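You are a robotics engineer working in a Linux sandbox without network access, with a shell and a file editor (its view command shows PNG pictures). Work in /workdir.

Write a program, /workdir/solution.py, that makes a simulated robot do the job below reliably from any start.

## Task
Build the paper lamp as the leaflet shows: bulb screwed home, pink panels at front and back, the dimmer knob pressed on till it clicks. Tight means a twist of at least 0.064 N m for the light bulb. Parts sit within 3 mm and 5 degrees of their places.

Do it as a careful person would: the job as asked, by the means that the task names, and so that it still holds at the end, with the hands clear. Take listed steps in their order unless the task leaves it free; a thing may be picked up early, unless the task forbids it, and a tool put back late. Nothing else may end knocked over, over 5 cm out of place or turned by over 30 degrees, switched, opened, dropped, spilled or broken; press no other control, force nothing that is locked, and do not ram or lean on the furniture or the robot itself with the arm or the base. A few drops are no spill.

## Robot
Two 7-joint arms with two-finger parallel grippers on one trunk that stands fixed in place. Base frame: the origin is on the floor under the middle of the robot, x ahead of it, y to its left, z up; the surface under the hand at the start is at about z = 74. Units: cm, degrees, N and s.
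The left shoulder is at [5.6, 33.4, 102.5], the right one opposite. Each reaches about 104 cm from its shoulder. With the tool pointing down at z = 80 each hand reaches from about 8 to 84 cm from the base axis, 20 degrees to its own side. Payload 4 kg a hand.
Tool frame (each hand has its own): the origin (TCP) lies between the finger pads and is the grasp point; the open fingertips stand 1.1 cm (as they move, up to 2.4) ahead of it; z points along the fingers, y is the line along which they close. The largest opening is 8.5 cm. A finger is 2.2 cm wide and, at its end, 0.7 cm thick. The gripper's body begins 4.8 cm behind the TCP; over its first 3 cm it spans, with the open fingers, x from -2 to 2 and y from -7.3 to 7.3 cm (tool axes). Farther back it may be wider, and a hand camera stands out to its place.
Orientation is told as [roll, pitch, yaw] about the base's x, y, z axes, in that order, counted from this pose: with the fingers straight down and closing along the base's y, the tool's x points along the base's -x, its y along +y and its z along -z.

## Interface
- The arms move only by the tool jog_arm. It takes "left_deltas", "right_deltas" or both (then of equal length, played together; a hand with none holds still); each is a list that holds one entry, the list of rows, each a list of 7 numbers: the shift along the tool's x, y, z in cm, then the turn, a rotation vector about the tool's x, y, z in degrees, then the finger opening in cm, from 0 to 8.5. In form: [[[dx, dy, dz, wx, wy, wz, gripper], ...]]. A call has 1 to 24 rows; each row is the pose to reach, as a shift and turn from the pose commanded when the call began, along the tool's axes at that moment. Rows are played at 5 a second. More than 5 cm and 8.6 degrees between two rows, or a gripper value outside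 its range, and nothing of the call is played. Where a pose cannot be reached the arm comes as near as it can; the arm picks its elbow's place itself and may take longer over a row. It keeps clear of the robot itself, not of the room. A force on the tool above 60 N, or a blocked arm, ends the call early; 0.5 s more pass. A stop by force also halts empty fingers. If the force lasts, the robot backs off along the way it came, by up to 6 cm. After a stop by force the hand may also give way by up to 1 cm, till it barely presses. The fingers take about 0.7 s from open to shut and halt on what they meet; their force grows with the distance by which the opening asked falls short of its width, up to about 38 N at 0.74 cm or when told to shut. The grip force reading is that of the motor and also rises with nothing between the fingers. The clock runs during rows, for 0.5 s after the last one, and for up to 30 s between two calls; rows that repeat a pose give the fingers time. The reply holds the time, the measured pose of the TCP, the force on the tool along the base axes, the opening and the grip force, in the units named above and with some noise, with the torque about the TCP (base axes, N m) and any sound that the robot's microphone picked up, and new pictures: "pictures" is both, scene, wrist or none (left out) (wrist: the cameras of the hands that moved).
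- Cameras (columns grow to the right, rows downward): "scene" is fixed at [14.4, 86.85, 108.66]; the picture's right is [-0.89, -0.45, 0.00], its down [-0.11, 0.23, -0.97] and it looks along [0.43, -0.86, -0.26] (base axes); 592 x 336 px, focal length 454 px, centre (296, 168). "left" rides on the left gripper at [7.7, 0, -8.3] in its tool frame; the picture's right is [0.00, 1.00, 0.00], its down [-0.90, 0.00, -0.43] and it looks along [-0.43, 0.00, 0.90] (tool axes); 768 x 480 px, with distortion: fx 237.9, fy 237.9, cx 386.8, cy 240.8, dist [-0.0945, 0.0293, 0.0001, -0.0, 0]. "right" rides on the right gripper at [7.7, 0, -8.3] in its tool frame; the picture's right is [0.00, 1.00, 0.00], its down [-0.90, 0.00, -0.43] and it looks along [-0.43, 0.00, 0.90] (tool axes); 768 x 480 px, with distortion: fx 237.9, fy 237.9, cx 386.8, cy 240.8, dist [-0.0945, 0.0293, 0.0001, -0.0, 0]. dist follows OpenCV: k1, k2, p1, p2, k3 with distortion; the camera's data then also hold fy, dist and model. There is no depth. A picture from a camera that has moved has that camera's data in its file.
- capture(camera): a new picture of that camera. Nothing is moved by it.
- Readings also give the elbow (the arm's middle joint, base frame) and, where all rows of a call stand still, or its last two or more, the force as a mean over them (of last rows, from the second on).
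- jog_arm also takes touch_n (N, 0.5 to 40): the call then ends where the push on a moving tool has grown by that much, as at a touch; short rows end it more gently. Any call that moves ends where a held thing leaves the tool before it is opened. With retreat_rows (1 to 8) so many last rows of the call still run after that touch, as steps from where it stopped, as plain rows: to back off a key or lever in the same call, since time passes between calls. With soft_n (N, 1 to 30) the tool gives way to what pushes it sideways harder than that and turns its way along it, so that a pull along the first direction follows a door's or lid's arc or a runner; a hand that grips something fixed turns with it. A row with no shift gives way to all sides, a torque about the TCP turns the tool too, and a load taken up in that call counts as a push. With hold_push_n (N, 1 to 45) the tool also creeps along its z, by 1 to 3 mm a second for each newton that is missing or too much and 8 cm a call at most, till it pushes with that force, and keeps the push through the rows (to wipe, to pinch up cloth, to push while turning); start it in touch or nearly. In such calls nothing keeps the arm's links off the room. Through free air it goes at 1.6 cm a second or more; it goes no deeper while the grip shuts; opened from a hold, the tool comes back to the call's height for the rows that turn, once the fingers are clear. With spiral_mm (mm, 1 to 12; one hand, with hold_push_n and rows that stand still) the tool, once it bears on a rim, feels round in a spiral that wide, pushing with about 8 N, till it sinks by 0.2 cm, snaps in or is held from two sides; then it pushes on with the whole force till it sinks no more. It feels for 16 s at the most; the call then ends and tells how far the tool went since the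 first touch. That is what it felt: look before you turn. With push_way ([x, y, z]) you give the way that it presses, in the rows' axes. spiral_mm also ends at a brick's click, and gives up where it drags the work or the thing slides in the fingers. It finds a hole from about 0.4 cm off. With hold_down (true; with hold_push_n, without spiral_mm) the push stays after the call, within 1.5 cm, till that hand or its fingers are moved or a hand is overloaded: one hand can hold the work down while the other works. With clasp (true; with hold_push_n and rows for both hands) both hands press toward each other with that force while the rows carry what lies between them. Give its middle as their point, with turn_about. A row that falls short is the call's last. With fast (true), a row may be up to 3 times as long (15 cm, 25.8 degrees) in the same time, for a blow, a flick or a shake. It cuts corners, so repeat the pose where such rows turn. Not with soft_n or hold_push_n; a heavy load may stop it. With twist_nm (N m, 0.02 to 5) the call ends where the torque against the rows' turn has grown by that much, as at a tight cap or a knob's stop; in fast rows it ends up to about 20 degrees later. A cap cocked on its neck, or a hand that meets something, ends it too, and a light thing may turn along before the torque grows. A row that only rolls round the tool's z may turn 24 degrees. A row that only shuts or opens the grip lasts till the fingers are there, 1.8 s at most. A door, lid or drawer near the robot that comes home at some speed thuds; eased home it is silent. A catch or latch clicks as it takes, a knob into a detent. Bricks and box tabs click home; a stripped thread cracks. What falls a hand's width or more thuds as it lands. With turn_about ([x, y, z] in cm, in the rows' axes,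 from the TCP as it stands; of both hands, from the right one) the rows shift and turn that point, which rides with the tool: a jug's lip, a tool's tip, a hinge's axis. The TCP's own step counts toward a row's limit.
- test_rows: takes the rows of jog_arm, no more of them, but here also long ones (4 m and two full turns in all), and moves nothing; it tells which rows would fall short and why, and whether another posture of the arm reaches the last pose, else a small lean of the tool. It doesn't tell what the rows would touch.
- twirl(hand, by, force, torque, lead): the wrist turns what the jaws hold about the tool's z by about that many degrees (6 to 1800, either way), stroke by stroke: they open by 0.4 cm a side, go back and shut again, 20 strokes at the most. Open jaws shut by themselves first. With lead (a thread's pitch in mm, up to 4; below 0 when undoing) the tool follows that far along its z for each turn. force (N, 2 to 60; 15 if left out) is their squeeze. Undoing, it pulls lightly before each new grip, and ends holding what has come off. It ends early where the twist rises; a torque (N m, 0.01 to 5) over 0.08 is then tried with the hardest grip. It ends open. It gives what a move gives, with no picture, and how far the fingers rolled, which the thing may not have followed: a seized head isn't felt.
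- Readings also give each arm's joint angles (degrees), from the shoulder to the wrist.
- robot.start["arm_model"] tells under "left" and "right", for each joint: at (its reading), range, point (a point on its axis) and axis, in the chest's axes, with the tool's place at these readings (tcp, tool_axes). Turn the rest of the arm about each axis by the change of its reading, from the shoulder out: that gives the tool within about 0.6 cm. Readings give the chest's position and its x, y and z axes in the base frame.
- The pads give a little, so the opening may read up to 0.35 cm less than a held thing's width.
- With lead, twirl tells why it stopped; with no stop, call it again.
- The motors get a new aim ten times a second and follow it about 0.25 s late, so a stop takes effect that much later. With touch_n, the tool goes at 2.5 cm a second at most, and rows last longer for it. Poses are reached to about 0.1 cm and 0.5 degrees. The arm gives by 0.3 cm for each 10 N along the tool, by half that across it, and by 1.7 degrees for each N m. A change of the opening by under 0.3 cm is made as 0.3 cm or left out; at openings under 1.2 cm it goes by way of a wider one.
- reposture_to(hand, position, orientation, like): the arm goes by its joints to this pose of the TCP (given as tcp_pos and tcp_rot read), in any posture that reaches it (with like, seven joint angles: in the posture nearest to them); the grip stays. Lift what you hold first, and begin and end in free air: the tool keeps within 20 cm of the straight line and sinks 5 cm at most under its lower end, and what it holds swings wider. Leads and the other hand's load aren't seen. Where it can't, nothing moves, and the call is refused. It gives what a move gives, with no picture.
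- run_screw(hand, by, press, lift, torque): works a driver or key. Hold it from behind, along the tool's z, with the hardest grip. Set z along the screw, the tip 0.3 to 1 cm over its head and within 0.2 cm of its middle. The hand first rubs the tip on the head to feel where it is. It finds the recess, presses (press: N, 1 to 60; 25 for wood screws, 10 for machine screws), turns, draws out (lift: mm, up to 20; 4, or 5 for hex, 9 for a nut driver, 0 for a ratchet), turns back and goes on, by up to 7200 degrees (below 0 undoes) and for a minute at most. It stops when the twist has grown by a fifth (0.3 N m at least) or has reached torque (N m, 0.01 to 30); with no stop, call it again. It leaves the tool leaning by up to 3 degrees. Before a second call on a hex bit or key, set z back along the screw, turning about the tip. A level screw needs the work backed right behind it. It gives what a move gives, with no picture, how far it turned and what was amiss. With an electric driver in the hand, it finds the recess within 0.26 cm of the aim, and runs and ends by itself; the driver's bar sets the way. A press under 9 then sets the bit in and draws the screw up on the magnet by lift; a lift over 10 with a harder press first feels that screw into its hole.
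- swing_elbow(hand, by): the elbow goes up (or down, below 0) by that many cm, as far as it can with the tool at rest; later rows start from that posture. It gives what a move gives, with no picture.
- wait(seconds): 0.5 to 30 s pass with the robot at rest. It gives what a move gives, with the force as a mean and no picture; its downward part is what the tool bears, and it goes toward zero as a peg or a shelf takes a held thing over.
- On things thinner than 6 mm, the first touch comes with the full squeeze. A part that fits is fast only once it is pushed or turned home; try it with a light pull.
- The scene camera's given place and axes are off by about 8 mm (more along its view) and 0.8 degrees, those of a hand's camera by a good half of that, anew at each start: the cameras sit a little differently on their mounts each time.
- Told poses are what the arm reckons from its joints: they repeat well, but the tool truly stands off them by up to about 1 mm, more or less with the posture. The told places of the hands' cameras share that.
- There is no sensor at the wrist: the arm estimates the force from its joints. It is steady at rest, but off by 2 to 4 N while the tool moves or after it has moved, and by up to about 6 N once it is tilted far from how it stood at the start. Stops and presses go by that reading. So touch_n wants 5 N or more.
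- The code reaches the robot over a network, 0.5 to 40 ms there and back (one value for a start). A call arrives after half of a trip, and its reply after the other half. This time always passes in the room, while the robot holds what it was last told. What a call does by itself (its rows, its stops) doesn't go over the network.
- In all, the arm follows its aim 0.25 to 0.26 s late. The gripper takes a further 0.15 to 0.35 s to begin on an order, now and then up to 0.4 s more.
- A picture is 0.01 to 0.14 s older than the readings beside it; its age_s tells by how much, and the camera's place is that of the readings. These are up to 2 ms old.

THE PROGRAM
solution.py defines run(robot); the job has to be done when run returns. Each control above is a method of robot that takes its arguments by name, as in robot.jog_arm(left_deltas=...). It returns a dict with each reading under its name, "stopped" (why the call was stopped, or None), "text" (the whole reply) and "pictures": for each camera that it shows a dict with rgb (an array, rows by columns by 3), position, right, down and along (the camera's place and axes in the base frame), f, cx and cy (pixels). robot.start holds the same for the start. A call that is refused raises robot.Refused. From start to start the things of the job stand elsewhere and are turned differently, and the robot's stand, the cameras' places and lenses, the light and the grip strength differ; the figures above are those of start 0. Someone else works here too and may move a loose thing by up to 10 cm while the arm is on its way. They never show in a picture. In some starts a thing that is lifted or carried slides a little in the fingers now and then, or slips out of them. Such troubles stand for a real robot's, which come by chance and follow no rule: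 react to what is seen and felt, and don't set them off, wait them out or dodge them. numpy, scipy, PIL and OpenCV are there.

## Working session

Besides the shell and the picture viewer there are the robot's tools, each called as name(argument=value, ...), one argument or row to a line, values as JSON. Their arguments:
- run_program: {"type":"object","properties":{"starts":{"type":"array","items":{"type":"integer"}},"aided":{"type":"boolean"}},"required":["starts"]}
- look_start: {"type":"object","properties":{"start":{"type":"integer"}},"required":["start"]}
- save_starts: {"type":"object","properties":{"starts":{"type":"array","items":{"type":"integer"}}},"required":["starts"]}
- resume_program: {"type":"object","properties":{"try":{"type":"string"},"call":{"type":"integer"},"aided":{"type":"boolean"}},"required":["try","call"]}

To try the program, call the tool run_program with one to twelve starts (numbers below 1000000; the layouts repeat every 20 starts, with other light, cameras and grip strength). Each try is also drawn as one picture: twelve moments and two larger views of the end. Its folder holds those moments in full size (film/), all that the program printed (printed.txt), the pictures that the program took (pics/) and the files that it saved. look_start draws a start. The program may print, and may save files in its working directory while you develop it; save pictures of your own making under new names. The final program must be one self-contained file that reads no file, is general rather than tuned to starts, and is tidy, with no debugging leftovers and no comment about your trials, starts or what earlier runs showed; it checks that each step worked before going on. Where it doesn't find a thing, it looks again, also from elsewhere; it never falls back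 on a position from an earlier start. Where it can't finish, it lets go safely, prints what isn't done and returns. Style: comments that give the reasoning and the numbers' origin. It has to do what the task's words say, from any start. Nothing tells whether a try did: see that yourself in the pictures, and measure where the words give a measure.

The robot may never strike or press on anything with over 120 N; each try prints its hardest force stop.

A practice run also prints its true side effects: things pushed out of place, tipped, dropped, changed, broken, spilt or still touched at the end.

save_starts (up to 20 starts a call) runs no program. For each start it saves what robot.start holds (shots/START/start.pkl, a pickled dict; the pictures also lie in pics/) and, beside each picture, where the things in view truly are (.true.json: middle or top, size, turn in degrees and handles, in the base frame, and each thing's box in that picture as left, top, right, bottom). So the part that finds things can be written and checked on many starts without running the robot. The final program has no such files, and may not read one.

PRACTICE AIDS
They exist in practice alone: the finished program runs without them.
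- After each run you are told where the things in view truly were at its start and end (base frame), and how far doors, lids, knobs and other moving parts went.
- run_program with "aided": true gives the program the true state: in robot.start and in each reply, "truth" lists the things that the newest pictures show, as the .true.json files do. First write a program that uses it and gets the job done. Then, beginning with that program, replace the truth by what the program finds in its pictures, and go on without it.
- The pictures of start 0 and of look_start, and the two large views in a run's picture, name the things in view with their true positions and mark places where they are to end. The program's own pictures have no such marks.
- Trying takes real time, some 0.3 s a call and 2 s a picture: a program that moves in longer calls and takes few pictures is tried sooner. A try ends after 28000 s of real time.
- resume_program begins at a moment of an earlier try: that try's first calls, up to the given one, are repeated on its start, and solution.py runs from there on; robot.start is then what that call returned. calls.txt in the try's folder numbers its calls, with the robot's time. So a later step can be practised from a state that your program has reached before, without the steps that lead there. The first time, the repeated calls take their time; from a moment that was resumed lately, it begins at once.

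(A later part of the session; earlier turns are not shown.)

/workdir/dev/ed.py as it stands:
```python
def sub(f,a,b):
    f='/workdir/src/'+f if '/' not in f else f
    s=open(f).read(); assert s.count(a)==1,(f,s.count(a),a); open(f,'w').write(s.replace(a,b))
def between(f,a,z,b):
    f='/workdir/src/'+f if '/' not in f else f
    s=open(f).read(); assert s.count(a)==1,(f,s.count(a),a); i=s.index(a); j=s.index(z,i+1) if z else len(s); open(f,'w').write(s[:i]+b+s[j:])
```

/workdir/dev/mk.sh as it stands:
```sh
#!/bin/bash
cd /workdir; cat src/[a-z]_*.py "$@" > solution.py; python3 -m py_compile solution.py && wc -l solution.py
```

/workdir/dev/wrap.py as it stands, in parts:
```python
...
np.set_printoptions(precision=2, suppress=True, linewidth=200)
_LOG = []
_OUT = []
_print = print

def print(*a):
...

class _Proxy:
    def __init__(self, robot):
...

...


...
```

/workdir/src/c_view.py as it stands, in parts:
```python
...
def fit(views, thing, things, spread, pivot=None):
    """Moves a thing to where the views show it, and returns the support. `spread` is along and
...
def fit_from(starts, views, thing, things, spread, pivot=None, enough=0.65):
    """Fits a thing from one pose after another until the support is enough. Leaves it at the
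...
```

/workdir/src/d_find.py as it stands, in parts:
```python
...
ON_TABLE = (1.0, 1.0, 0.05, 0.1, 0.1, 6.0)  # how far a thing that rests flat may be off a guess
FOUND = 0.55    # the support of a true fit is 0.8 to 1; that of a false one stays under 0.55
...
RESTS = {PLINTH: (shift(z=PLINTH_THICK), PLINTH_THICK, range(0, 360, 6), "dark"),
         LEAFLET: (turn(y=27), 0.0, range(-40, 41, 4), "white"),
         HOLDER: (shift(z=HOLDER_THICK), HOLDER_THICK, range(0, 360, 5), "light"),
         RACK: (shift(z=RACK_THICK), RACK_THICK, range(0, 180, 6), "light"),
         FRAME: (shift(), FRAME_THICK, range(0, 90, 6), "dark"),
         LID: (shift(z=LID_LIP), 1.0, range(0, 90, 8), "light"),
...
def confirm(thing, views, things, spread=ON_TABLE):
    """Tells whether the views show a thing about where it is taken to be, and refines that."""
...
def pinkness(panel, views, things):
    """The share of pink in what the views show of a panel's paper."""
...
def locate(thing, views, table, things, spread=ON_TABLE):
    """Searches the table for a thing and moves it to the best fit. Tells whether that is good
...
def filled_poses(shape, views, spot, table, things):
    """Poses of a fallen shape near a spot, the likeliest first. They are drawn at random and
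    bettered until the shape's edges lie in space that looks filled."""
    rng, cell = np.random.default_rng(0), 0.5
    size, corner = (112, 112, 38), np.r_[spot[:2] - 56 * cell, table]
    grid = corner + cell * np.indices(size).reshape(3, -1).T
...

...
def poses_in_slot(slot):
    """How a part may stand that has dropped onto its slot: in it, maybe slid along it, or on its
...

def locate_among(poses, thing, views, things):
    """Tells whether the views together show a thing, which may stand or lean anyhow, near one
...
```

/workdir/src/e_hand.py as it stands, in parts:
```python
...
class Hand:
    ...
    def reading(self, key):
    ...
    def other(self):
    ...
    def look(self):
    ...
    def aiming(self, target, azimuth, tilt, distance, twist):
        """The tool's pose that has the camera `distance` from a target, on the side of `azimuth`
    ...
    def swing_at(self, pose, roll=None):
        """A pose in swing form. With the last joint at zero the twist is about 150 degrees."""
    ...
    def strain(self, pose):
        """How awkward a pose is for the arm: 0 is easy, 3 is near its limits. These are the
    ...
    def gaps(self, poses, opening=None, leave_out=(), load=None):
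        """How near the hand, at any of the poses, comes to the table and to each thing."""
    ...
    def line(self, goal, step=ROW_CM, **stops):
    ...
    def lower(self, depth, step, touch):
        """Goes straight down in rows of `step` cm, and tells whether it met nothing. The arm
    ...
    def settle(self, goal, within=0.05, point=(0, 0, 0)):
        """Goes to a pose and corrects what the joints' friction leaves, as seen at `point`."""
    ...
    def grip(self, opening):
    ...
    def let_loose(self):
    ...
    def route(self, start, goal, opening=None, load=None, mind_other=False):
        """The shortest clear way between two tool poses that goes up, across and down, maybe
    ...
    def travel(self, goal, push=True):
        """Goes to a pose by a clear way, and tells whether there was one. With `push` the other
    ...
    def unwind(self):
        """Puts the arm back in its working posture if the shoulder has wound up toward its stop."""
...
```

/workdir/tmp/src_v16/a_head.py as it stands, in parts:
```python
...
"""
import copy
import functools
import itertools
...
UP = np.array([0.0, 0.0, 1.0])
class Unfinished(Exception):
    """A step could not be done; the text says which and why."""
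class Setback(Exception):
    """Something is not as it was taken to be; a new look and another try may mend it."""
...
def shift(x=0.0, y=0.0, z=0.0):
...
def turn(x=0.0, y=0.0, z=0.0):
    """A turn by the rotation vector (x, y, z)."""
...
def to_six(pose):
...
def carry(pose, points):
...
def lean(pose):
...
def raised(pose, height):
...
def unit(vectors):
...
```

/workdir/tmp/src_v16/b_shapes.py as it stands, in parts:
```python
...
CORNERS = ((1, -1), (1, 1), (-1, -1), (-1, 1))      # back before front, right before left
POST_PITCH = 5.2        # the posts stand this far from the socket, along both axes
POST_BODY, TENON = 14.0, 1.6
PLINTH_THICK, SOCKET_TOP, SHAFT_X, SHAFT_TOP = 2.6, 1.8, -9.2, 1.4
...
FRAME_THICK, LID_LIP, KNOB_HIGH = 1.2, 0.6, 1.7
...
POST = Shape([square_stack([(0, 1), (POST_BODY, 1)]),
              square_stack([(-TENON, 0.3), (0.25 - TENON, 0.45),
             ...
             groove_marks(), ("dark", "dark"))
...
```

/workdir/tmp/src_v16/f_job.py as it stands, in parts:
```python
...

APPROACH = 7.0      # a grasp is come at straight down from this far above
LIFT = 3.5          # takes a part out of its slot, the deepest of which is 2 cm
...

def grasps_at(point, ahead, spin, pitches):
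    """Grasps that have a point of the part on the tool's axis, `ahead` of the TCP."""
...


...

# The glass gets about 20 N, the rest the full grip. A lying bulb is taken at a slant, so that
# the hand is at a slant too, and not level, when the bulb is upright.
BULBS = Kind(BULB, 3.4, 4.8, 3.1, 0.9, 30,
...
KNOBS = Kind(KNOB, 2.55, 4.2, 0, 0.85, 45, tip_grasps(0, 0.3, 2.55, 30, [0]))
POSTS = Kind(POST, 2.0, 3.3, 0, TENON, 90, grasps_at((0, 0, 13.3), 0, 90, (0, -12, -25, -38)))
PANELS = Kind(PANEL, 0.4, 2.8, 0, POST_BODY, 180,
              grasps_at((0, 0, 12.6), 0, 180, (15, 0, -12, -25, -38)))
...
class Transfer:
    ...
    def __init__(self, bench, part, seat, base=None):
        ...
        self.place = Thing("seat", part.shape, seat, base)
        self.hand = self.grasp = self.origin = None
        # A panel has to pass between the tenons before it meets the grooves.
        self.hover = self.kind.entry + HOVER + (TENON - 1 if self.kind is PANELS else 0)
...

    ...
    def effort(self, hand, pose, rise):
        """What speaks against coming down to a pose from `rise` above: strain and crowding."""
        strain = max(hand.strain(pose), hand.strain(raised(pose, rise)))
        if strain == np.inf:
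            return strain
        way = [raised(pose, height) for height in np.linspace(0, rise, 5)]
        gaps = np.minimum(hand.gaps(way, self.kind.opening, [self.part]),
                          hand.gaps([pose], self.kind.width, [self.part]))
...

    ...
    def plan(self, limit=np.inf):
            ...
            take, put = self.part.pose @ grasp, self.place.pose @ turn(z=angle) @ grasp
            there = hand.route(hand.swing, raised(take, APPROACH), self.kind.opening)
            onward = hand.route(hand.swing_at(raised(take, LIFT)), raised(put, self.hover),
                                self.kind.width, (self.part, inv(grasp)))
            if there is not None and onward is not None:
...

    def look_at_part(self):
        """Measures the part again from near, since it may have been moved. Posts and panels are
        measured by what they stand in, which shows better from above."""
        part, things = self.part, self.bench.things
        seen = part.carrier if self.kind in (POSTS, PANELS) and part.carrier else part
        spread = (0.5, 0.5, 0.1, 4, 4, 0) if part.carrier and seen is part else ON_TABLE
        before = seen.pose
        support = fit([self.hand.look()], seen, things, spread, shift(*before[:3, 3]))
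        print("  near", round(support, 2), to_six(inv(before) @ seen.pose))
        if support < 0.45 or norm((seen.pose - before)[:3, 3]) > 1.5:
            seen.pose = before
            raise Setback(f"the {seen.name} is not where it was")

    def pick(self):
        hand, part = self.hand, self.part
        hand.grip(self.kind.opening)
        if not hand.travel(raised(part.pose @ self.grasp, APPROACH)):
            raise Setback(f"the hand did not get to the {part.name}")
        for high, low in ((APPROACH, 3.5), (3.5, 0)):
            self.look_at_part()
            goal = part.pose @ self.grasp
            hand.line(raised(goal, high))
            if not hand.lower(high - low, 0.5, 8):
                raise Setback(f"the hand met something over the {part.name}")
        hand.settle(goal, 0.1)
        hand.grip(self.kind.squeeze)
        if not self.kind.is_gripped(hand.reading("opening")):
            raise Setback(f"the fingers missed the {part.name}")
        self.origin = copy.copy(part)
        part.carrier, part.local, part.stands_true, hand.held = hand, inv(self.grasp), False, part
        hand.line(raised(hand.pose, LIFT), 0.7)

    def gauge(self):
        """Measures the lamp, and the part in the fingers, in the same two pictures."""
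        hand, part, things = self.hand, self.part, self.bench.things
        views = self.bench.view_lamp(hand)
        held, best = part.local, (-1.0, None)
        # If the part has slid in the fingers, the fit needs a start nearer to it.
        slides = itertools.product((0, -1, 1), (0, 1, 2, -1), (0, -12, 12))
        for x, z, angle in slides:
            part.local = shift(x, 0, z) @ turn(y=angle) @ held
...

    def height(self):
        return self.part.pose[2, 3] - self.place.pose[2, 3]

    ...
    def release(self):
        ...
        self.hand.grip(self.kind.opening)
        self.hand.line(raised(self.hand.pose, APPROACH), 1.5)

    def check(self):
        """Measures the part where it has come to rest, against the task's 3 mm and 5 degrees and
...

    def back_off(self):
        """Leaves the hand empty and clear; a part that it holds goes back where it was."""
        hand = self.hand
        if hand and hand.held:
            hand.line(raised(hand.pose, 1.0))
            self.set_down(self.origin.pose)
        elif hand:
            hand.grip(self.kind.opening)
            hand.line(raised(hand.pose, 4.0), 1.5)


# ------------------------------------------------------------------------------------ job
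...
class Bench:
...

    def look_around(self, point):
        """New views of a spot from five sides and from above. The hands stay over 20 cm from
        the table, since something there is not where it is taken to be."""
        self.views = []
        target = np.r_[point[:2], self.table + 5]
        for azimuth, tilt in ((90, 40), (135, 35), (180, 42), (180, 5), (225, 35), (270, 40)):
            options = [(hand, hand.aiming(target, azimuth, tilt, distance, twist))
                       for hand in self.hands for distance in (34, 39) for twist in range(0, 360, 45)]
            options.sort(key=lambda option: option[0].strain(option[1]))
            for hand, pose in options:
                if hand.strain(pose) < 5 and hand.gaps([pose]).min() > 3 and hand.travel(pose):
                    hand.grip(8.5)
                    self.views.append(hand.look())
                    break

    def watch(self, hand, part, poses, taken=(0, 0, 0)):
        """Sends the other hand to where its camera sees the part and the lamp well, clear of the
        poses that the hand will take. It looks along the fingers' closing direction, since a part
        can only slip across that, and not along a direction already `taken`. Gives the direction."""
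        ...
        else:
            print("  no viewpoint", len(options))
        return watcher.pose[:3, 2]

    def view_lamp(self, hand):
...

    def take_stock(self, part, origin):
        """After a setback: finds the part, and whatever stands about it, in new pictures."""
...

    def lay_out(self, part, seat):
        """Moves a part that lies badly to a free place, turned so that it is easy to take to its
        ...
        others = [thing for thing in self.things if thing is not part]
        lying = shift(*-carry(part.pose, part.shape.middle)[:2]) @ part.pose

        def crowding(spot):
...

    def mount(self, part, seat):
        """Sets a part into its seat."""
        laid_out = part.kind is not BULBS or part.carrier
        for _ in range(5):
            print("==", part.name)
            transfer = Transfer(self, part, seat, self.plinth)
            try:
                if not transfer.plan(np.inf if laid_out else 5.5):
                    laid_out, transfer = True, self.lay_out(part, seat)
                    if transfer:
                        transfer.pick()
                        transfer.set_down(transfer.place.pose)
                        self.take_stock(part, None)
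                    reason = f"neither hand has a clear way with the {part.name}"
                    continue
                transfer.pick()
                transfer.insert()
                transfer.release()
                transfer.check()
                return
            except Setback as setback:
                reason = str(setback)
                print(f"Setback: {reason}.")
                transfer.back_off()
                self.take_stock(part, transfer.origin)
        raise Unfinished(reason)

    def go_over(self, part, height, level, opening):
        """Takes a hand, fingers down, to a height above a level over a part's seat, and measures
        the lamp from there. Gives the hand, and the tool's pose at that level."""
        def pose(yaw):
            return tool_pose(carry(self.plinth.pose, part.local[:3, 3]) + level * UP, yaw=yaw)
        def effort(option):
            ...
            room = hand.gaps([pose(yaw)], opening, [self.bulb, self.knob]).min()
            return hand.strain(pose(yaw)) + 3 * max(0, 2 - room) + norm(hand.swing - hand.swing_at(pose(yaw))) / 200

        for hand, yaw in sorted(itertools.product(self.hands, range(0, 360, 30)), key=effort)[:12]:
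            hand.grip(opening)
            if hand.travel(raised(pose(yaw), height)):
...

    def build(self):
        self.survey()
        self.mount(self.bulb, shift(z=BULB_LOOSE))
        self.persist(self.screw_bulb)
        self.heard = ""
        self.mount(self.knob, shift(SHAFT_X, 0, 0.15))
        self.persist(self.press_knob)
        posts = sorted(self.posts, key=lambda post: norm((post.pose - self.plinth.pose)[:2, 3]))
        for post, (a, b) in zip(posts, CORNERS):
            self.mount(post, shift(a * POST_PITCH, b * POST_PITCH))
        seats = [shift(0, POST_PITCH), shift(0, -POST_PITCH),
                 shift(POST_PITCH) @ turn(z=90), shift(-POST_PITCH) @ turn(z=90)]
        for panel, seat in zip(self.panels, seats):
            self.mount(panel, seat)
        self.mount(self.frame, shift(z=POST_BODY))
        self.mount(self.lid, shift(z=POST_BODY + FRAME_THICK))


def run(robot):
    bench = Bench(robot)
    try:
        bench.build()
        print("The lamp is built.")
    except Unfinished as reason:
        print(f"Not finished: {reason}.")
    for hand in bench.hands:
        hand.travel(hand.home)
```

```bash
cd /workdir && cat > tmp/e.py <<'EOF'
exec(open('/workdir/dev/ed.py').read())
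import re
sub('d_find.py','''    rng, cell = np.random.default_rng(0), 0.5
''','''    rng, cell = np.random.default_rng(), 0.5
''')
between('d_find.py','def locate_among(',None,'''def locate_among(poses, thing, views, things, least=FOUND):
    """Tells whether the views together show a thing, which may stand or lean anyhow, near one
    of the poses. If they do not, it stays where it was taken to be."""
    before = thing.carrier, thing.local
    thing.pass_to(None)
    found = fit_from(poses, views, thing, things, (0.7, 0.7, 0.7, 8, 8, 8), enough=0.8) >= least
    if not found:
        thing.carrier, thing.local = before
    return found
''')
F='f_job.py'
# ---- no debug prints
s=open('/workdir/src/'+F).read()
s=s.replace('''        else:
            print("  no viewpoint", len(options))
''','')
s=re.sub(r'\n +print\("(  |found|calibrated|pink|==)[^\n]*','',s)
open('/workdir/src/'+F,'w').write(s)

sub(F,'APPROACH = 7.0      # a grasp is come at straight down from this far above','APPROACH = 7.0      # a grasp is come at in a straight line from this far above')
sub(F,'''def grasps_at(point, ahead, spin, pitches):''','''def above(pose, distance):
    """A tool pose moved upward in the plane between its pads, so that a part slides out."""
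    closing = pose[:3, 1]
    return shift(*distance * unit(UP - closing * closing[2])) @ pose


def grasps_at(point, ahead, spin, pitches):''')
sub(F,'''# The glass gets about 20 N, the rest the full grip. A lying bulb is taken at a slant, so that
# the hand is at a slant too, and not level, when the bulb is upright.''','''# The glass gets about 20 N, the rest the full grip. A lying bulb or a fallen post is taken at a
# slant, so that the hand is at a slant too, and not level, when the part is upright.''')
sub(F,'''POSTS = Kind(POST, 2.0, 3.3, 0, TENON, 90, grasps_at((0, 0, 13.3), 0, 90, (0, -12, -25, -38)))
''','''POSTS = Kind(POST, 2.0, 3.3, 0, TENON, 90, grasps_at((0, 0, 13.3), 0, 90, (0, -12, -25, -38)),
             grasps_at((0, 0, 11.5), 2.4, 90, (-45, 45)) + grasps_at((0, 0, 7), 1.7, 90, [90]))
''')
sub(F,'''        self.hand = self.grasp = self.origin = None
''','''        self.hand, self.grasp, self.origin = None, None, copy.copy(part)
''')
sub(F,'''        strain = max(hand.strain(pose), hand.strain(raised(pose, rise)))
        if strain == np.inf:
            return strain
        way = [raised(pose, height) for height in np.linspace(0, rise, 5)]
''','''        strain = max(hand.strain(pose), hand.strain(above(pose, rise)))
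        if strain == np.inf:
            return strain
        way = [above(pose, height) for height in np.linspace(0, rise, 5)]
''')
sub(F,'''            there = hand.route(hand.swing, raised(take, APPROACH), self.kind.opening)
            onward = hand.route(hand.swing_at(raised(take, LIFT)), raised(put, self.hover),
''','''            there = hand.route(hand.swing, above(take, APPROACH), self.kind.opening)
            onward = hand.route(hand.swing_at(above(take, LIFT)), raised(put, self.hover),
''')
between(F,'    def look_at_part(self):','    def height(self):','''    def look_at_part(self):
        """Measures the part again from near, since it may have been moved. Posts and panels show
        badly from above, so they are measured by what they stand in, if by anything."""
        part, things = self.part, self.bench.things
        seen = part.carrier if self.kind in (POSTS, PANELS) else part
        if seen:
            before = seen.pose
            spread = (0.5, 0.5, 0.1, 4, 4, 0) if seen.carrier else ON_TABLE
            support = fit([self.hand.look()], seen, things, spread, shift(*before[:3, 3]))
            if support < 0.45 or norm((seen.pose - before)[:3, 3]) > 1.5:
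                seen.pose = before
                raise Setback(f"the {seen.name} is not where it was")

    def pick(self):
        hand, part = self.hand, self.part
        hand.grip(self.kind.opening)
        if not hand.travel(above(part.pose @ self.grasp, APPROACH)):
            raise Setback(f"the hand did not get to the {part.name}")
        for high, low in ((APPROACH, APPROACH / 2), (APPROACH / 2, 0)):
            self.look_at_part()
            goal = part.pose @ self.grasp
            hand.line(above(goal, high))
            if not hand.line(above(goal, low), 0.5, touch_n=8):
                raise Setback(f"the hand met something over the {part.name}")
        hand.settle(goal, 0.1)
        hand.grip(self.kind.squeeze)
        if not self.kind.is_gripped(hand.reading("opening")):
            raise Setback(f"the fingers missed the {part.name}")
        self.origin = copy.copy(part)
        part.carrier, part.local, part.stands_true, hand.held = hand, inv(self.grasp), False, part
        hand.line(above(hand.pose, LIFT), 0.7)

    def gauge(self):
        """Measures the lamp, and the part in the fingers, in the same two pictures. If the part
        has slid in the fingers, the fit needs a start nearer to it."""
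        hand, part, held = self.hand, self.part, self.part.local
        views = self.bench.view_lamp(hand)
        starts = [hand.pose @ shift(x, 0, z) @ turn(y=angle) @ held
                  for x, z, angle in itertools.product((0, -1, 1), (0, 1, 2, -1), (0, -12, 12))]
        if fit_from(starts, views, part, self.bench.things, self.kind.play, hand.pose) < 0.35:
            part.local = held

''')
sub(F,'''        self.hand.line(raised(self.hand.pose, APPROACH), 1.5)
''','''        self.hand.line(above(self.hand.pose, APPROACH), 1.5)
''')
between(F,'    def check(self):','    def back_off(self):','''    def is_seated(self):
        """Whether the part, as last measured, is within the task's 3 mm and 5 degrees, with half
        that again for the measuring; it then counts as part of the lamp. The bulb may still
        lean, as it stands loose."""
        off = to_six(inv(self.place.pose) @ self.part.pose) / (2.5 if self.kind is BULBS else 1)
        if norm(off[:3]) > 0.45 or norm(off[3:]) > 5:
            return False
        self.part.carrier, self.part.local = self.place.carrier, self.place.local
        self.part.stands_true = self.kind in (POSTS, FRAMES)
        return True

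    def check(self):
        """Measures the part where it has come to rest, if in doubt from a second side too."""
        part, bench = self.part, self.bench
        for again in (False, True):
            part.carrier, part.local = self.place.carrier, self.place.local
            if again:
                bench.watch(self.hand, part, [], self.hand.other.pose[:3, 2])
            support = fit(bench.view_lamp(self.hand), part, bench.things, (0.3, 0.3, 0.4, 2, 2, 2))
            if support > 0.3 and self.is_seated():
                return
        raise Setback(f"the {part.name} does not sit right")

    def set_down(self, pose):
        """Lowers the held part to a pose until it touches, and lets go; on the rim of a slot it
        is tried a little aside. If there is no way to the pose, it goes down where it is."""
        hand = self.hand
        if hand.travel(raised(pose, LIFT) @ inv(self.part.local)):
            for offset in PECKS[1:]:
                hand.line(shift(*offset, LIFT) @ pose @ inv(self.part.local), 1.0)
                if hand.lower(LIFT + 0.3, 0.2, 5) or self.part.pose[2, 3] < pose[2, 3] + 1:
                    break
        else:
            hand.lower(hand.pose[2, 3] - self.bench.table, 0.3, 5)
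        self.release()

''')
between(F,'    def back_off(self):','\n\n# ---','''    def back_off(self):
        """Leaves the hand empty and clear; a part that it holds goes back where it was."""
        hand = self.hand
        if hand and hand.held:
            with contextlib.suppress(Setback):      # if it slips out now, it is looked for anyway
                hand.line(raised(hand.pose, 1.0))
                return self.set_down(self.origin.pose)
        if hand:
            hand.grip(self.kind.opening)
            hand.line(above(hand.pose, 4.0), 1.5)
''')
sub('a_head.py','import copy\n','import contextlib\nimport copy\n')
between(F,'    def look_around(self, point):','    def watch(self','''    def look_around(self, point):
        """New views of a spot from five sides and from above. The hands stay over 20 cm from
        the table, since something there is not where it is taken to be."""
        self.views = []
        target = np.r_[point[:2], self.table + 5]
        for azimuth, tilts in ((180, [5]), *itertools.product(range(90, 271, 45), [(25, 40)])):
            options = []
            for hand, *aim in itertools.product(self.hands, tilts, (34, 39), range(0, 360, 45)):
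                pose = hand.aiming(target, azimuth, *aim)
                if hand.strain(pose) < 5 and hand.gaps([pose]).min() > 3:
                    options.append((hand.strain(pose) - aim[0] / 10, hand, pose))
            for _, hand, pose in sorted(options, key=lambda option: option[0]):
                if hand.travel(pose):
                    hand.grip(8.5)
                    self.views.append(hand.look())
                    break

''')
between(F,'    def take_stock(self, part, origin):','    def lay_out(','''    def take_stock(self, part, slots=()):
        """After a setback: finds the part, and what stands about it, in new pictures. It may be
        in one of the slots near which it was last, or rest on the table, or lie anyhow."""
        things, spot = self.things, part.pose[:3, 3]
        self.things = others = [thing for thing in things if thing is not part]
        self.look_around(spot)
        for thing in (self.plinth, self.holder, self.rack):
            in_sight = sum(view.in_sight(thing, others) > 0.4 for view in self.views)
            if in_sight > 1 and not confirm(thing, self.views, others):
                locate(thing, self.views, self.table, others)
        in_slots = [pose for slot in slots if slot.carrier and norm(slot.pose[:2, 3] - spot[:2]) < 8
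                    for pose in poses_in_slot(slot.pose)]
        # In an empty slot the neighbours' edges can lend a support of up to 0.5.
        self.search(part, lambda: (
            locate_among(in_slots, part, self.views, things, least=0.67)
            or part.shape in RESTS and locate(part, self.views, self.table, things)
            or locate_among(filled_poses(part.shape, self.views, spot, self.table, others),
                            part, self.views, things)))
        self.things = things

''')
between(F,'    def mount(self, part, seat):','    def go_over(','''    def mount(self, part, seat):
        """Sets a part into its seat. One that lies so that the arm would be strained is first
        laid out anew, but only once."""
        most_effort = 5.5
        for _ in range(6):
            for hand in self.hands:
                hand.unwind()
            transfer = Transfer(self, part, seat, self.plinth)
            try:
                if transfer.plan(most_effort if lean(part.pose) > 45 else np.inf):
                    transfer.pick()
                    transfer.insert()
                    transfer.release()
                    transfer.check()
                    return
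                most_effort, reason = np.inf, f"neither hand has a clear way with the {part.name}"
                if not part.carrier and (aside := self.lay_out(part, seat)):
                    transfer = aside
                    transfer.pick()
                    transfer.set_down(transfer.place.pose)
                    self.take_stock(part)
            except Setback as setback:
                reason = str(setback)
                print(f"Setback: {reason}.")
                transfer.back_off()
                self.take_stock(part, (transfer.place, transfer.origin))
                if transfer.place.carrier and transfer.is_seated():
                    return
        raise Unfinished(reason)

''')
between(F,'    def build(self):',None,'''    def build(self):
        """Works through the leaflet, and yields the name of each step once it is done."""
        self.survey()
        self.mount(self.bulb, shift(z=BULB_LOOSE))
        self.persist(self.screw_bulb)
        yield "bulb"
        self.heard = ""
        self.mount(self.knob, shift(SHAFT_X, 0, 0.15))
        self.persist(self.press_knob)
        yield "knob"
        # The post nearest to the lamp goes first, so that the others are not in its way.
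        posts = sorted(self.posts, key=lambda post: norm((post.pose - self.plinth.pose)[:2, 3]))
        for post, (a, b) in zip(posts, CORNERS):
            self.mount(post, shift(a * POST_PITCH, b * POST_PITCH))
        yield "posts"
        for panel, y in zip(self.panels[:2], (POST_PITCH, -POST_PITCH)):
            self.mount(panel, shift(0, y))
        yield "white panels"
        for panel, x in zip(self.panels[2:], (POST_PITCH, -POST_PITCH)):
            self.mount(panel, shift(x) @ turn(z=90))
        yield "pink panels"
        self.mount(self.frame, shift(z=POST_BODY))
        yield "top frame"
        self.mount(self.lid, shift(z=POST_BODY + FRAME_THICK))
        yield "lid"

    def withdraw(self):
        """Takes both hands away from the work; what one still holds is set down first."""
        for hand in self.hands:
            with contextlib.suppress(Setback, self.robot.Refused):
                if hand.held:
                    hand.lower(hand.pose[2, 3] - self.table, 0.3, 5)
                    hand.let_loose()
                    hand.grip(hand.reading("opening") + 1.5)
                hand.travel(hand.home)


def run(robot):
    bench = Bench(robot)
    to_do = ["bulb", "knob", "posts", "white panels", "pink panels", "top frame", "lid"]
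    try:
        for step in bench.build():
            to_do.remove(step)
        print("The lamp is built.")
    except (Unfinished, robot.Refused) as reason:
        print(f"Stopped: {reason}. Not done: {', '.join(to_do)}.")
    bench.withdraw()
''')
EOF
python3 tmp/e.py && grep -n "print(" src/*.py && awk 'length>100{print FILENAME": "FNR": "length}' src/*.py
```

```text
src/f_job.py:522:                print(f"Setback: {reason}.")
src/f_job.py:589:                print(f"Setback: {reason}.")
src/f_job.py:638:        print("The lamp is built.")
src/f_job.py:640:        print(f"Stopped: {reason}. Not done: {', '.join(to_do)}.")
src/b_shapes.py: 229: 101
src/b_shapes.py: 232: 101
src/c_view.py: 123: 101
src/c_view.py: 150: 103
src/d_find.py: 52: 101
src/d_find.py: 121: 101
src/e_hand.py: 222: 101
src/f_job.py: 184: 101
src/f_job.py: 193: 101
src/f_job.py: 303: 101
src/f_job.py: 423: 101
src/f_job.py: 538: 116
```

```bash
cd /workdir && cat > tmp/e.py <<'EOF'
exec(open('/workdir/dev/ed.py').read())
F='f_job.py'
between(F,'    def take_stock(self, part, slots=()):','    def lay_out(','''    def take_stock(self, part, slots=()):
        """After a setback: finds the part, and what stands about it, in new pictures. It may be
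        in one of the slots near which it was last, or rest on the table, or lie anyhow."""
        things = self.things
        self.things = others = [thing for thing in things if thing is not part]
        self.look_around(part.pose[:3, 3])
        for thing in (self.plinth, self.holder, self.rack):
            in_sight = sum(view.in_sight(thing, others) > 0.4 for view in self.views)
            if in_sight > 1 and not confirm(thing, self.views, others):
                locate(thing, self.views, self.table, others)
        spot, may_rest = part.pose[:3, 3], part.shape in RESTS
        in_slots = [pose for slot in slots for pose in poses_in_slot(slot.pose)
                    if (slot.carrier or not may_rest) and norm(slot.pose[:2, 3] - spot[:2]) < 8]
        # In an empty slot the neighbours' edges can lend a support of up to 0.5.
        self.search(part, lambda: (
            locate_among(in_slots, part, self.views, things, least=0.67)
            or may_rest and locate(part, self.views, self.table, things)
            or locate_among(filled_poses(part.shape, self.views, spot, self.table, others),
                            part, self.views, things)))
        self.things = things

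''')
sub(F,'''        """Sets a part into its seat. One that lies so that the arm would be strained is first
        laid out anew, but only once."""
        most_effort = 5.5
''','''        """Sets a part into its seat. One that no hand can take there as it lies is first laid
        out anew, and so is the bulb, once, if the arm would be near its limits."""
        most_effort = 5.5 if part.kind is BULBS else np.inf
''')
sub(F,'transfer.plan(most_effort if lean(part.pose) > 45 else np.inf):','transfer.plan(most_effort):')
sub(F,'''        lying = shift(*-carry(part.pose, part.shape.middle)[:2]) @ part.pose
''','''        corners = carry(part.pose, part.shape.corners)
        lying = shift(*-corners.mean(0)[:2], self.table - corners[:, 2].min()) @ part.pose
''')
sub(F,'''            return hand.strain(pose(yaw)) + 3 * max(0, 2 - room) + norm(hand.swing - hand.swing_at(pose(yaw))) / 200
''','''            way = norm(hand.swing - hand.swing_at(pose(yaw)))
            return hand.strain(pose(yaw)) + 3 * max(0, 2 - room) + way / 200
''')
sub(F,'''        for hand, yaw in sorted(itertools.product(self.hands, range(0, 360, 30)), key=effort)[:12]:
''','''        for hand in self.hands:
            hand.unwind()
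        for hand, yaw in sorted(itertools.product(self.hands, range(0, 360, 30)), key=effort)[:12]:
''')
W='/workdir/dev/wrap.py'
sub(W,'''class _Proxy:''','''_S = [0, 0]
_fit, _fit_from, _anchor, _align = fit, fit_from, anchor, align


def fit(*a, **k):
    _S[0] = _fit(*a, **k)
    return _S[0]


def fit_from(*a, **k):
    _S[0] = _fit_from(*a, **k)
    return _S[0]


def align(*a, **k):
    _S[1] = _align(*a, **k)
    return _S[1]


def _trace(cls, name, before=None, after=None):
    inner = getattr(cls, name) if cls else globals()[name]

    def outer(*a, **k):
        memo = before(*a) if before else None
        try:
            result = inner(*a, **k)
        except Setback:
            print('  ! in', name, 'support %.2f' % _S[0])
            raise
        if after:
            after(result, memo, *a)
        return result
    setattr(cls, name, outer) if cls else globals().__setitem__(name, outer)


def _seen(t):
    s = t.part.carrier if t.kind in (POSTS, PANELS) else t.part
    return s and s.pose


def _truth(b, part):
    key = part.name.split()[-1]
    seen = {(tuple(x['centre']), x['yaw'], x['tilt']) for l in _LOG[-6:] for x in l['truth'] or () if key in x['name'] and 'holder' not in x['name']}
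    c = carry(part.pose, part.shape.middle)
    return sorted(seen, key=lambda x: norm(x[0] - c))[:1]


_trace(Bench, 'find', after=lambda r, m, b, t, *a: print('found', t.name, to_six(t.pose)))
_trace(Bench, 'calibrate', lambda b, h: h.mount, lambda r, m, b, h: print('calibrated', h.name, '%.2f' % _S[1], to_six(inv(m) @ h.mount), to_six(b.plinth.pose)))
_trace(Bench, 'sort_panels', after=lambda r, m, b: print('pink', np.array([pinkness(p, b.views, b.things) for p in b.panels])))
_trace(Bench, 'mount', lambda b, p, s: print('==', p.name))
_trace(Bench, 'lay_out', lambda b, p, s: print('  lay out', p.name))
_trace(Hand, 'take_working_posture', lambda h: print('  posture', h.name, np.round(h.reading('joint angles'))))
_trace(Bench, 'take_stock', after=lambda r, m, b, p, *a: print('  stock', p.name, '%.2f' % _S[0], carry(p.pose, p.shape.middle), 'lean %.0f' % lean(p.pose), 'views', len(b.views), _truth(b, p)))
_trace(None, 'locate_among', after=lambda r, m, *a: print('  among', r, '%.2f' % _S[0]))
_trace(Bench, 'view_lamp', after=lambda r, m, b, h: print('  lamp %.2f %.2f' % tuple(_S), to_six(b.plinth.pose)))
_trace(Bench, 'screw_bulb', after=lambda r, m, b: print('  bulb home %.2f' % _S[0], to_six(b.bulb.local)))
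_trace(Bench, 'press_knob', after=lambda r, m, b: print('  press', b.heard))
_trace(Transfer, 'plan', after=lambda r, m, t, *a: print('  plan', *((t.hand.name, t.hand.swing_at(t.part.pose @ t.grasp), t.hand.swing_at(t.place.pose @ t.grasp), 'grasp', to_six(t.grasp).round(1)) if r else ('NONE', len(t.options())))))
_trace(Transfer, 'look_at_part', _seen, lambda r, m, t: m is None or print('  near %.2f' % _S[0], to_six(inv(m) @ _seen(t))))
_trace(Transfer, 'gauge', lambda t: t.part.local, lambda r, m, t: print('  gauge %.2f' % _S[0], to_six(t.part.local @ inv(m)), 'off', to_six(inv(t.place.pose) @ t.part.pose)))
_trace(Transfer, 'sink', lambda t: print('  peck', to_six(inv(t.place.pose) @ t.part.pose), t.hand.reading('force')), lambda r, m, t: print('    sunk', r, '%.2f' % t.height(), t.hand.reading('force')))
_trace(Transfer, 'is_seated', lambda t: print('  check %.2f' % _S[0], to_six(inv(t.place.pose) @ t.part.pose)))
_trace(Transfer, 'set_down', lambda t, p: print('  set down', to_six(p)))


class _Proxy:''')
sub(W,"_LOG = []\n","_LOG = []\n_T0 = _time.process_time()\n")
EOF
python3 tmp/e.py && dev/mk.sh dev/wrap.py && python3 -m pyflakes src/f_job.py 2>/dev/null | head -0; python3 -c "import pyflakes" ; export OMP_NUM_THREADS=1 OPENBLAS_NUM_THREADS=1; ls shots; (timeout 560 python3 dev/t9.py "range(0,10)" > tmp/p0.txt 2>&1 &) ; timeout 560 python3 dev/t9.py "range(10,20)" > tmp/p1.txt 2>&1; sleep 5; cat tmp/p0.txt tmp/p1.txt
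```

```text
1823 solution.py
0
1
10
11
12
13
14
15
16
17
18
19
2
3
4
5
6
7
8
9
0 l3.8/30,48 r2.6/0,0 l4.8/25,25 l3.1/0,0 l3.5/0,0 l1.6/0,0 r4.0/0,0 r1.3/0,0 r3.7/15,15 r1.9/0,0 l1.2/0,0 l2.3/15,15 5s
1 r4.3/30,48 r5.1/0,0 l2.4/0,0 l0.8/0,0 l1.7/0,0 l0.7/0,0 r1.9/0,0 r0.9/0,0 r2.1/0,0 r1.8/0,0 l1.7/10,10 l2.1/15,15 6s
2 r11.7/25,53 r5.1/0,0 l2.4/0,0 l0.8/0,0 l1.7/0,0 l0.7/0,0 r1.8/0,0 r0.8/0,0 r2.0/0,0 r1.7/0,0 l1.1/10,10 l2.1/15,15 5s
3 r3.1/30,30 r4.6/0,0 r4.2/38,38 l3.0/0,0 l3.4/12,12 l1.6/0,0 r1.6/0,0 r0.8/0,0 r2.5/0,0 r1.8/0,0 r1.4/0,0 l2.5/15,15 5s
4 l3.9/25,53 r2.6/0,0 r4.0/38,38 l1.9/0,0 l2.4/0,0 l1.2/0,0 r2.6/0,0 r0.8/0,0 r2.9/15,15 r1.7/0,0 l0.8/0,0 l1.9/0,0 5s
5 r2.8/30,30 r3.5/0,0 r3.9/38,38 l2.7/0,0 l3.3/12,12 l1.5/0,0 r1.5/0,0 r0.7/0,0 r2.4/0,0 r1.7/0,0 l1.5/0,0 l2.4/15,15 7s
6 l4.8/30,48 r7.2/0,0 r2.8/0,0 l2.3/0,0 l3.4/0,0 l1.6/0,0 r1.3/0,0 r0.8/0,0 r1.8/0,0 r1.7/0,0 r0.9/0,0 l2.9/15,15 8s
7 r5.7/30,48 r4.2/0,0 l2.1/0,0 l0.4/0,0 l1.3/0,0 l0.3/0,0 r4.0/0,0 r0.9/0,0 r3.7/15,15 r2.1/0,0 l0.4/0,0 l1.7/15,15 5s
8 r4.2/40,38 r4.3/0,0 l1.4/0,0 l0.3/0,0 l1.3/0,0 l0.3/0,0 r2.8/0,0 r0.8/0,0 r2.6/15,15 r2.1/0,0 l2.1/20,20 l2.3/30,30 5s
9 l8.7/15,63 r4.4/0,0 l1.6/0,0 l0.4/0,0 l1.3/0,0 l0.3/0,0 r2.8/0,0 r0.8/0,0 r2.6/15,15 r2.1/0,0 l0.9/10,10 l2.6/30,30 7s
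10 l3.0/40,38 r3.0/0,0 l3.4/0,0 l1.2/0,0 l1.9/0,0 l0.7/0,0 r4.1/0,0 r1.0/0,0 r3.2/15,15 r2.2/0,0 l0.8/0,0 l1.7/15,15 9s
11 r3.3/40,38 r3.0/0,0 l5.9/25,25 l3.6/25,25 l3.7/25,25 l1.7/0,0 r2.6/0,0 r1.0/0,0 r3.4/15,15 r1.7/0,0 r1.2/0,0 l3.1/30,30 5s
12 r6.4/30,48 r4.5/0,0 l3.4/0,0 l1.1/0,0 l1.8/0,0 l0.7/0,0 r2.5/0,0 r0.7/0,0 r2.8/15,15 r1.6/0,0 l0.8/0,0 l2.1/15,15 5s
13 l4.2/25,53 r3.7/0,0 l3.5/0,0 l1.2/0,0 l1.8/0,0 l0.7/0,0 r2.5/0,0 r0.7/0,0 r2.7/15,15 r1.7/0,0 l0.7/0,0 l1.6/0,0 8s
14 l3.8/30,48 r3.0/0,0 l4.1/25,25 l2.0/0,0 l2.4/0,0 l1.2/0,0 r5.3/15,15 r2.0/0,0 r4.0/15,15 r2.6/15,15 l0.4/0,0 l1.3/0,0 7s
15 r9.5/30,48 l4.5/0,0 l1.5/0,0 l0.4/0,0 l1.3/0,0 l0.2/0,0 r2.9/0,0 r0.8/0,0 r2.6/15,15 r2.1/0,0 l0.7/10,10 l2.3/30,30 6s
16 NONE l4.5/0,0 r3.4/38,38 l1.3/0,0 l2.1/0,0 l0.9/0,0 r4.1/0,0 r0.9/0,0 r3.2/15,15 r2.1/0,0 l0.4/0,0 l0.6/0,0 6s
17 r8.9/15,63 r5.4/0,0 r3.3/38,38 l2.0/0,0 l2.8/12,12 l1.1/0,0 r1.5/0,0 r0.7/0,0 r2.4/0,0 r1.7/0,0 r1.4/0,0 l2.7/15,15 6s
18 NONE r3.1/0,0 l3.4/25,25 l1.6/0,0 l1.7/0,0 l0.4/0,0 r5.2/15,15 r2.0/0,0 r3.9/15,15 r2.5/15,15 l0.4/0,0 l2.0/15,15 4s
19 r6.1/30,48 r4.5/0,0 l2.4/0,0 l0.7/0,0 l1.6/0,0 l0.8/0,0 r1.8/0,0 r0.8/0,0 r2.0/0,0 r1.7/0,0 l1.2/10,10 l2.7/30,30 7sTraceback (most recent call last):
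  File "<string>", line 1, in <module>
    import pyflakes
ModuleNotFoundError: No module named 'pyflakes'
```

```bash
cd /workdir && dev/mk.sh dev/wrap.py && tail -5 solution.py && grep -c "_build" solution.py
```

```text
1823 solution.py
        print(_tb.format_exc())
    print('calls', proxy.n, 'pictures', len(_LOG), 'real', round(_time.time() - t0), 'cpu', round(_time.process_time() - c0))
    open('debug.txt', 'w').write('\n'.join(_OUT) + '\n')
    _print('\n'.join(l[:200] for l in [l for l in _OUT if l.startswith('Setback')] + _OUT[-2:]))
    _pickle.dump(_LOG, open('log.pkl', 'wb'))
0
```

run_program(
  starts=[100,101,104,0,27],
  aided=true,
)

```text
start 100: the program ran to its end; ended at 1057 s after 786 calls; force stops 0; side effects: none; picture: runs/018_start100/film.png
truly, at the start (base frame, cm): grooved post middle [70.1, 30.5, 83.2], turned -92.0 degrees; grooved post middle [69.9, 25.3, 83.2], turned -92.0 degrees; grooved post middle [69.7, 20.1, 83.2], turned -92.0 degrees; grooved post middle [69.5, 14.9, 83.2], turned -92.0 degrees; pink lamp panel middle [64.8, -29.5, 81.5], turned -7.0 degrees; white lamp panel middle [64.2, -34.5, 81.5], turned -7.0 degrees; pink lamp panel middle [63.6, -39.0, 81.5], turned -7.0 degrees; white lamp panel middle [62.9, -44.0, 81.5], turned -7.0 degrees; top frame middle [44.3, 16.4, 74.6], turned 113.0 degrees; lamp lid middle [45.6, 38.5, 75.6], turned -13.0 degrees; light bulb middle [57.0, 11.5, 75.4], turned -174.0 degrees; dimmer knob middle [61.0, -22.2, 74.8], turned -132.0 degrees; lamp plinth middle [55.9, -5.0, 76.2], turned -90.0 degrees; post holder middle [69.7, 20.0, 75.1], turned -92.0 degrees
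truly, at the end (base frame, cm): grooved post middle [53.4, -0.2, 83.6], turned -94.0 degrees; grooved post middle [52.8, -10.6, 83.6], turned -4.0 degrees; grooved post middle [63.8, -0.8, 83.6], turned -3.0 degrees; grooved post middle [63.1, -11.2, 83.6], turned 176.0 degrees; pink lamp panel middle [64.9, -28.9, 81.5], turned -7.0 degrees; white lamp panel middle [57.9, -10.9, 83.5], turned -4.0 degrees; pink lamp panel middle [61.3, -43.8, 76.8], turned 84.0 degrees; white lamp panel middle [58.6, -0.5, 83.5], turned -3.0 degrees; top frame middle [44.3, 16.4, 74.6], turned 113.0 degrees; lamp lid middle [45.6, 38.5, 75.6], turned -13.0 degrees; dimmer knob middle [49.1, -5.1, 77.5], turned 180.0 degrees; panel holder middle [63.9, -36.5, 75.3], turned -97.0 degrees; post holder middle [69.7, 20.0, 75.1], turned -92.0 degrees; lamp plinth middle [56.3, -5.6, 76.2], turned -94.0 degrees
Setback: the pink panel does not go into its seat.
Stopped: neither hand has a clear way with the pink panel. Not done: pink panels, top frame, lid.
calls 786 pictures 122 real 1810 cpu 93

start 101: the program ran to its end; ended at 758 s after 544 calls; force stops 0; side effects: none; picture: runs/018_start101/film.png
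truly, at the start (base frame, cm): grooved post middle [59.3, 33.3, 83.2], turned -80.0 degrees; grooved post middle [60.1, 28.2, 83.2], turned -80.0 degrees; grooved post middle [61.0, 23.0, 83.2], turned -80.0 degrees; grooved post middle [61.9, 17.9, 83.2], turned -80.0 degrees; pink lamp panel middle [60.0, -29.8, 81.5], turned -30.0 degrees; white lamp panel middle [57.5, -34.1, 81.5], turned -30.0 degrees; pink lamp panel middle [55.1, -38.1, 81.5], turned -30.0 degrees; white lamp panel middle [52.6, -42.4, 81.5], turned -30.0 degrees; top frame middle [33.9, 19.9, 74.6], turned -72.0 degrees; lamp lid middle [40.4, 38.8, 75.6], turned 24.0 degrees; light bulb middle [50.1, 9.1, 75.4], turned -134.0 degrees; dimmer knob middle [33.4, -18.1, 74.8], turned 54.0 degrees; lamp plinth middle [45.9, -5.0, 76.2], turned -90.0 degrees; post holder middle [61.0, 22.9, 75.1], turned -80.0 degrees; lamp leaflet middle [80.3, -1.2, 87.3], turned -95.0 degrees; panel holder middle [56.3, -36.1, 75.3], turned -120.0 degrees
truly, at the end (base frame, cm): grooved post middle [42.7, 0.2, 83.6], turned -90.0 degrees; grooved post middle [42.7, -10.2, 83.6], turned 0.0 degrees; grooved post middle [53.1, 0.2, 83.6], turned 0.0 degrees; grooved post middle [53.1, -10.3, 83.6], turned 0.0 degrees; pink lamp panel middle [42.7, -5.0, 83.5], turned 90.0 degrees; white lamp panel middle [47.9, -10.2, 83.5], turned 0.0 degrees; white lamp panel middle [47.9, 0.2, 83.5], turned -1.0 degrees; top frame middle [47.9, -5.0, 91.2], turned 0.0 degrees; lamp lid middle [47.9, -5.0, 92.7], turned 180.0 degrees; dimmer knob middle [38.7, -5.0, 77.5], turned -35.0 degrees; panel holder middle [56.2, -36.2, 75.3], turned -121.0 degrees; post holder middle [61.0, 22.9, 75.1], turned -80.0 degrees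; lamp plinth middle [45.9, -5.0, 76.2], turned -90.0 degrees
The lamp is built.
calls 544 pictures 118 real 1178 cpu 63

start 104: the program ran to its end; ended at 777 s after 584 calls; force stops 0; side effects: none; picture: runs/018_start104/film.png
truly, at the start (base frame, cm): grooved post middle [67.4, 28.9, 83.2], turned -89.0 degrees; grooved post middle [67.5, 23.7, 83.2], turned -89.0 degrees; grooved post middle [67.7, 18.5, 83.2], turned -89.0 degrees; grooved post middle [67.8, 13.3, 83.2], turned -89.0 degrees; pink lamp panel middle [60.9, -20.6, 81.5], turned -6.0 degrees; white lamp panel middle [60.4, -25.6, 81.5], turned -6.0 degrees; pink lamp panel middle [59.9, -30.1, 81.5], turned -6.0 degrees; white lamp panel middle [59.3, -35.1, 81.5], turned -6.0 degrees; top frame middle [41.1, 13.8, 74.6], turned -12.0 degrees; lamp lid middle [45.6, 36.8, 75.6], turned -148.0 degrees; light bulb middle [56.5, 10.1, 75.4], turned -171.0 degrees; dimmer knob middle [47.7, -20.6, 74.8], turned -152.0 degrees; lamp plinth middle [50.9, -5.0, 76.2], turned -90.0 degrees; panel holder middle [60.1, -27.9, 75.3], turned -96.0 degrees; post holder middle [67.7, 18.4, 75.1], turned -89.0 degrees
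truly, at the end (base frame, cm): grooved post middle [47.7, 0.2, 83.6], turned -90.0 degrees; grooved post middle [47.7, -10.2, 83.6], turned 0.0 degrees; grooved post middle [58.1, 0.2, 83.6], turned 0.0 degrees; grooved post middle [58.1, -10.2, 83.6], turned 0.0 degrees; pink lamp panel middle [47.7, -5.1, 83.5], turned 90.0 degrees; white lamp panel middle [52.9, -10.2, 83.5], turned 0.0 degrees; top frame middle [52.9, -5.0, 91.2], turned 90.0 degrees; lamp lid middle [52.9, -5.0, 92.8], turned -90.0 degrees; dimmer knob middle [43.7, -5.0, 77.5], turned 164.0 degrees; panel holder middle [60.1, -27.9, 75.3], turned -95.0 degrees; post holder middle [67.7, 18.4, 75.1], turned -89.0 degrees; lamp plinth middle [50.9, -5.0, 76.2], turned -90.0 degrees
Setback: the bulb slipped out of the fingers.
The lamp is built.
calls 584 pictures 128 real 1169 cpu 71

start 0: the program ran to its end; ended at 777 s after 582 calls; force stops 0; side effects: none; picture: runs/018_start0/film.png
truly, at the start (base frame, cm): grooved post middle [70.1, 30.5, 83.2], turned -92.0 degrees; grooved post middle [69.9, 25.3, 83.2], turned -92.0 degrees; grooved post middle [69.7, 20.1, 83.2], turned -92.0 degrees; grooved post middle [69.5, 14.9, 83.2], turned -92.0 degrees; pink lamp panel middle [64.8, -29.5, 81.5], turned -7.0 degrees; white lamp panel middle [64.2, -34.5, 81.5], turned -7.0 degrees; pink lamp panel middle [63.6, -39.0, 81.5], turned -7.0 degrees; white lamp panel middle [62.9, -44.0, 81.5], turned -7.0 degrees; top frame middle [44.3, 16.4, 74.6], turned 113.0 degrees; lamp lid middle [45.6, 38.5, 75.6], turned -13.0 degrees; light bulb middle [57.0, 11.5, 75.4], turned -174.0 degrees; dimmer knob middle [61.0, -22.2, 74.8], turned -132.0 degrees;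 lamp plinth middle [55.9, -5.0, 76.2], turned -90.0 degrees; post holder middle [69.7, 20.0, 75.1], turned -92.0 degrees
truly, at the end (base frame, cm): grooved post middle [52.8, 0.1, 83.6], turned -89.0 degrees; grooved post middle [52.7, -10.3, 83.6], turned -2.0 degrees; grooved post middle [63.2, 0.1, 83.6], turned 0.0 degrees; grooved post middle [63.1, -10.4, 83.6], turned 1.0 degrees; white lamp panel middle [57.9, -10.4, 83.5], turned 0.0 degrees; pink lamp panel middle [52.8, -5.1, 83.5], turned 89.0 degrees; white lamp panel middle [58.1, 0.1, 83.5], turned 0.0 degrees; top frame middle [58.0, -5.1, 91.2], turned 179.0 degrees; lamp lid middle [58.0, -5.1, 92.7], turned 179.0 degrees; dimmer knob middle [48.7, -5.0, 77.5], turned -175.0 degrees; panel holder middle [63.8, -36.5, 75.3], turned -98.0 degrees; post holder middle [69.7, 20.0, 75.1], turned -92.0 degrees; lamp plinth middle [55.9, -5.1, 76.2], turned -91.0 degrees
The lamp is built.
calls 582 pictures 124 real 1191 cpu 72

start 27: the program ran to its end; ended at 822 s after 590 calls; force stops 0; side effects: none; picture: runs/018_start27/film.png
truly, at the start (base frame, cm): grooved post middle [60.6, 33.0, 83.2], turned -89.0 degrees; grooved post middle [60.7, 27.8, 83.2], turned -89.0 degrees; grooved post middle [60.7, 22.6, 83.2], turned -89.0 degrees; grooved post middle [60.8, 17.4, 83.2], turned -89.0 degrees; pink lamp panel middle [50.3, -24.1, 81.5], turned 15.0 degrees; white lamp panel middle [51.6, -28.9, 81.5], turned 15.0 degrees; pink lamp panel middle [52.9, -33.3, 81.5], turned 15.0 degrees; white lamp panel middle [54.2, -38.1, 81.5], turned 15.0 degrees; top frame middle [40.5, 20.9, 74.6], turned 168.0 degrees; lamp lid middle [40.5, 40.4, 75.6], turned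 10.0 degrees; light bulb middle [51.9, 20.3, 75.4], turned -145.0 degrees; dimmer knob middle [39.9, -19.6, 74.8], turned -92.0 degrees; lamp plinth middle [50.9, 0.0, 76.2], turned -90.0 degrees; post holder middle [60.7, 22.5, 75.1], turned -89.0 degrees; panel holder middle [52.2, -31.1, 75.3], turned -75.0 degrees
truly, at the end (base frame, cm): grooved post middle [47.7, 5.2, 83.6], turned -89.0 degrees; grooved post middle [47.7, -5.2, 83.6], turned -2.0 degrees; grooved post middle [58.1, 5.2, 83.6], turned -1.0 degrees; grooved post middle [58.1, -5.2, 83.6], turned 1.0 degrees; pink lamp panel middle [47.8, 0.0, 83.5], turned 90.0 degrees; white lamp panel middle [53.0, -5.3, 83.5], turned 0.0 degrees; top frame middle [52.9, -0.1, 91.2], turned -90.0 degrees; lamp lid middle [52.9, -0.1, 92.7], turned -180.0 degrees; dimmer knob middle [43.7, 0.0, 77.5], turned 168.0 degrees; panel holder middle [52.2, -31.0, 75.3], turned -75.0 degrees; post holder middle [60.7, 22.5, 75.1], turned -89.0 degrees
The lamp is built.
calls 590 pictures 130 real 1224 cpu 76
```

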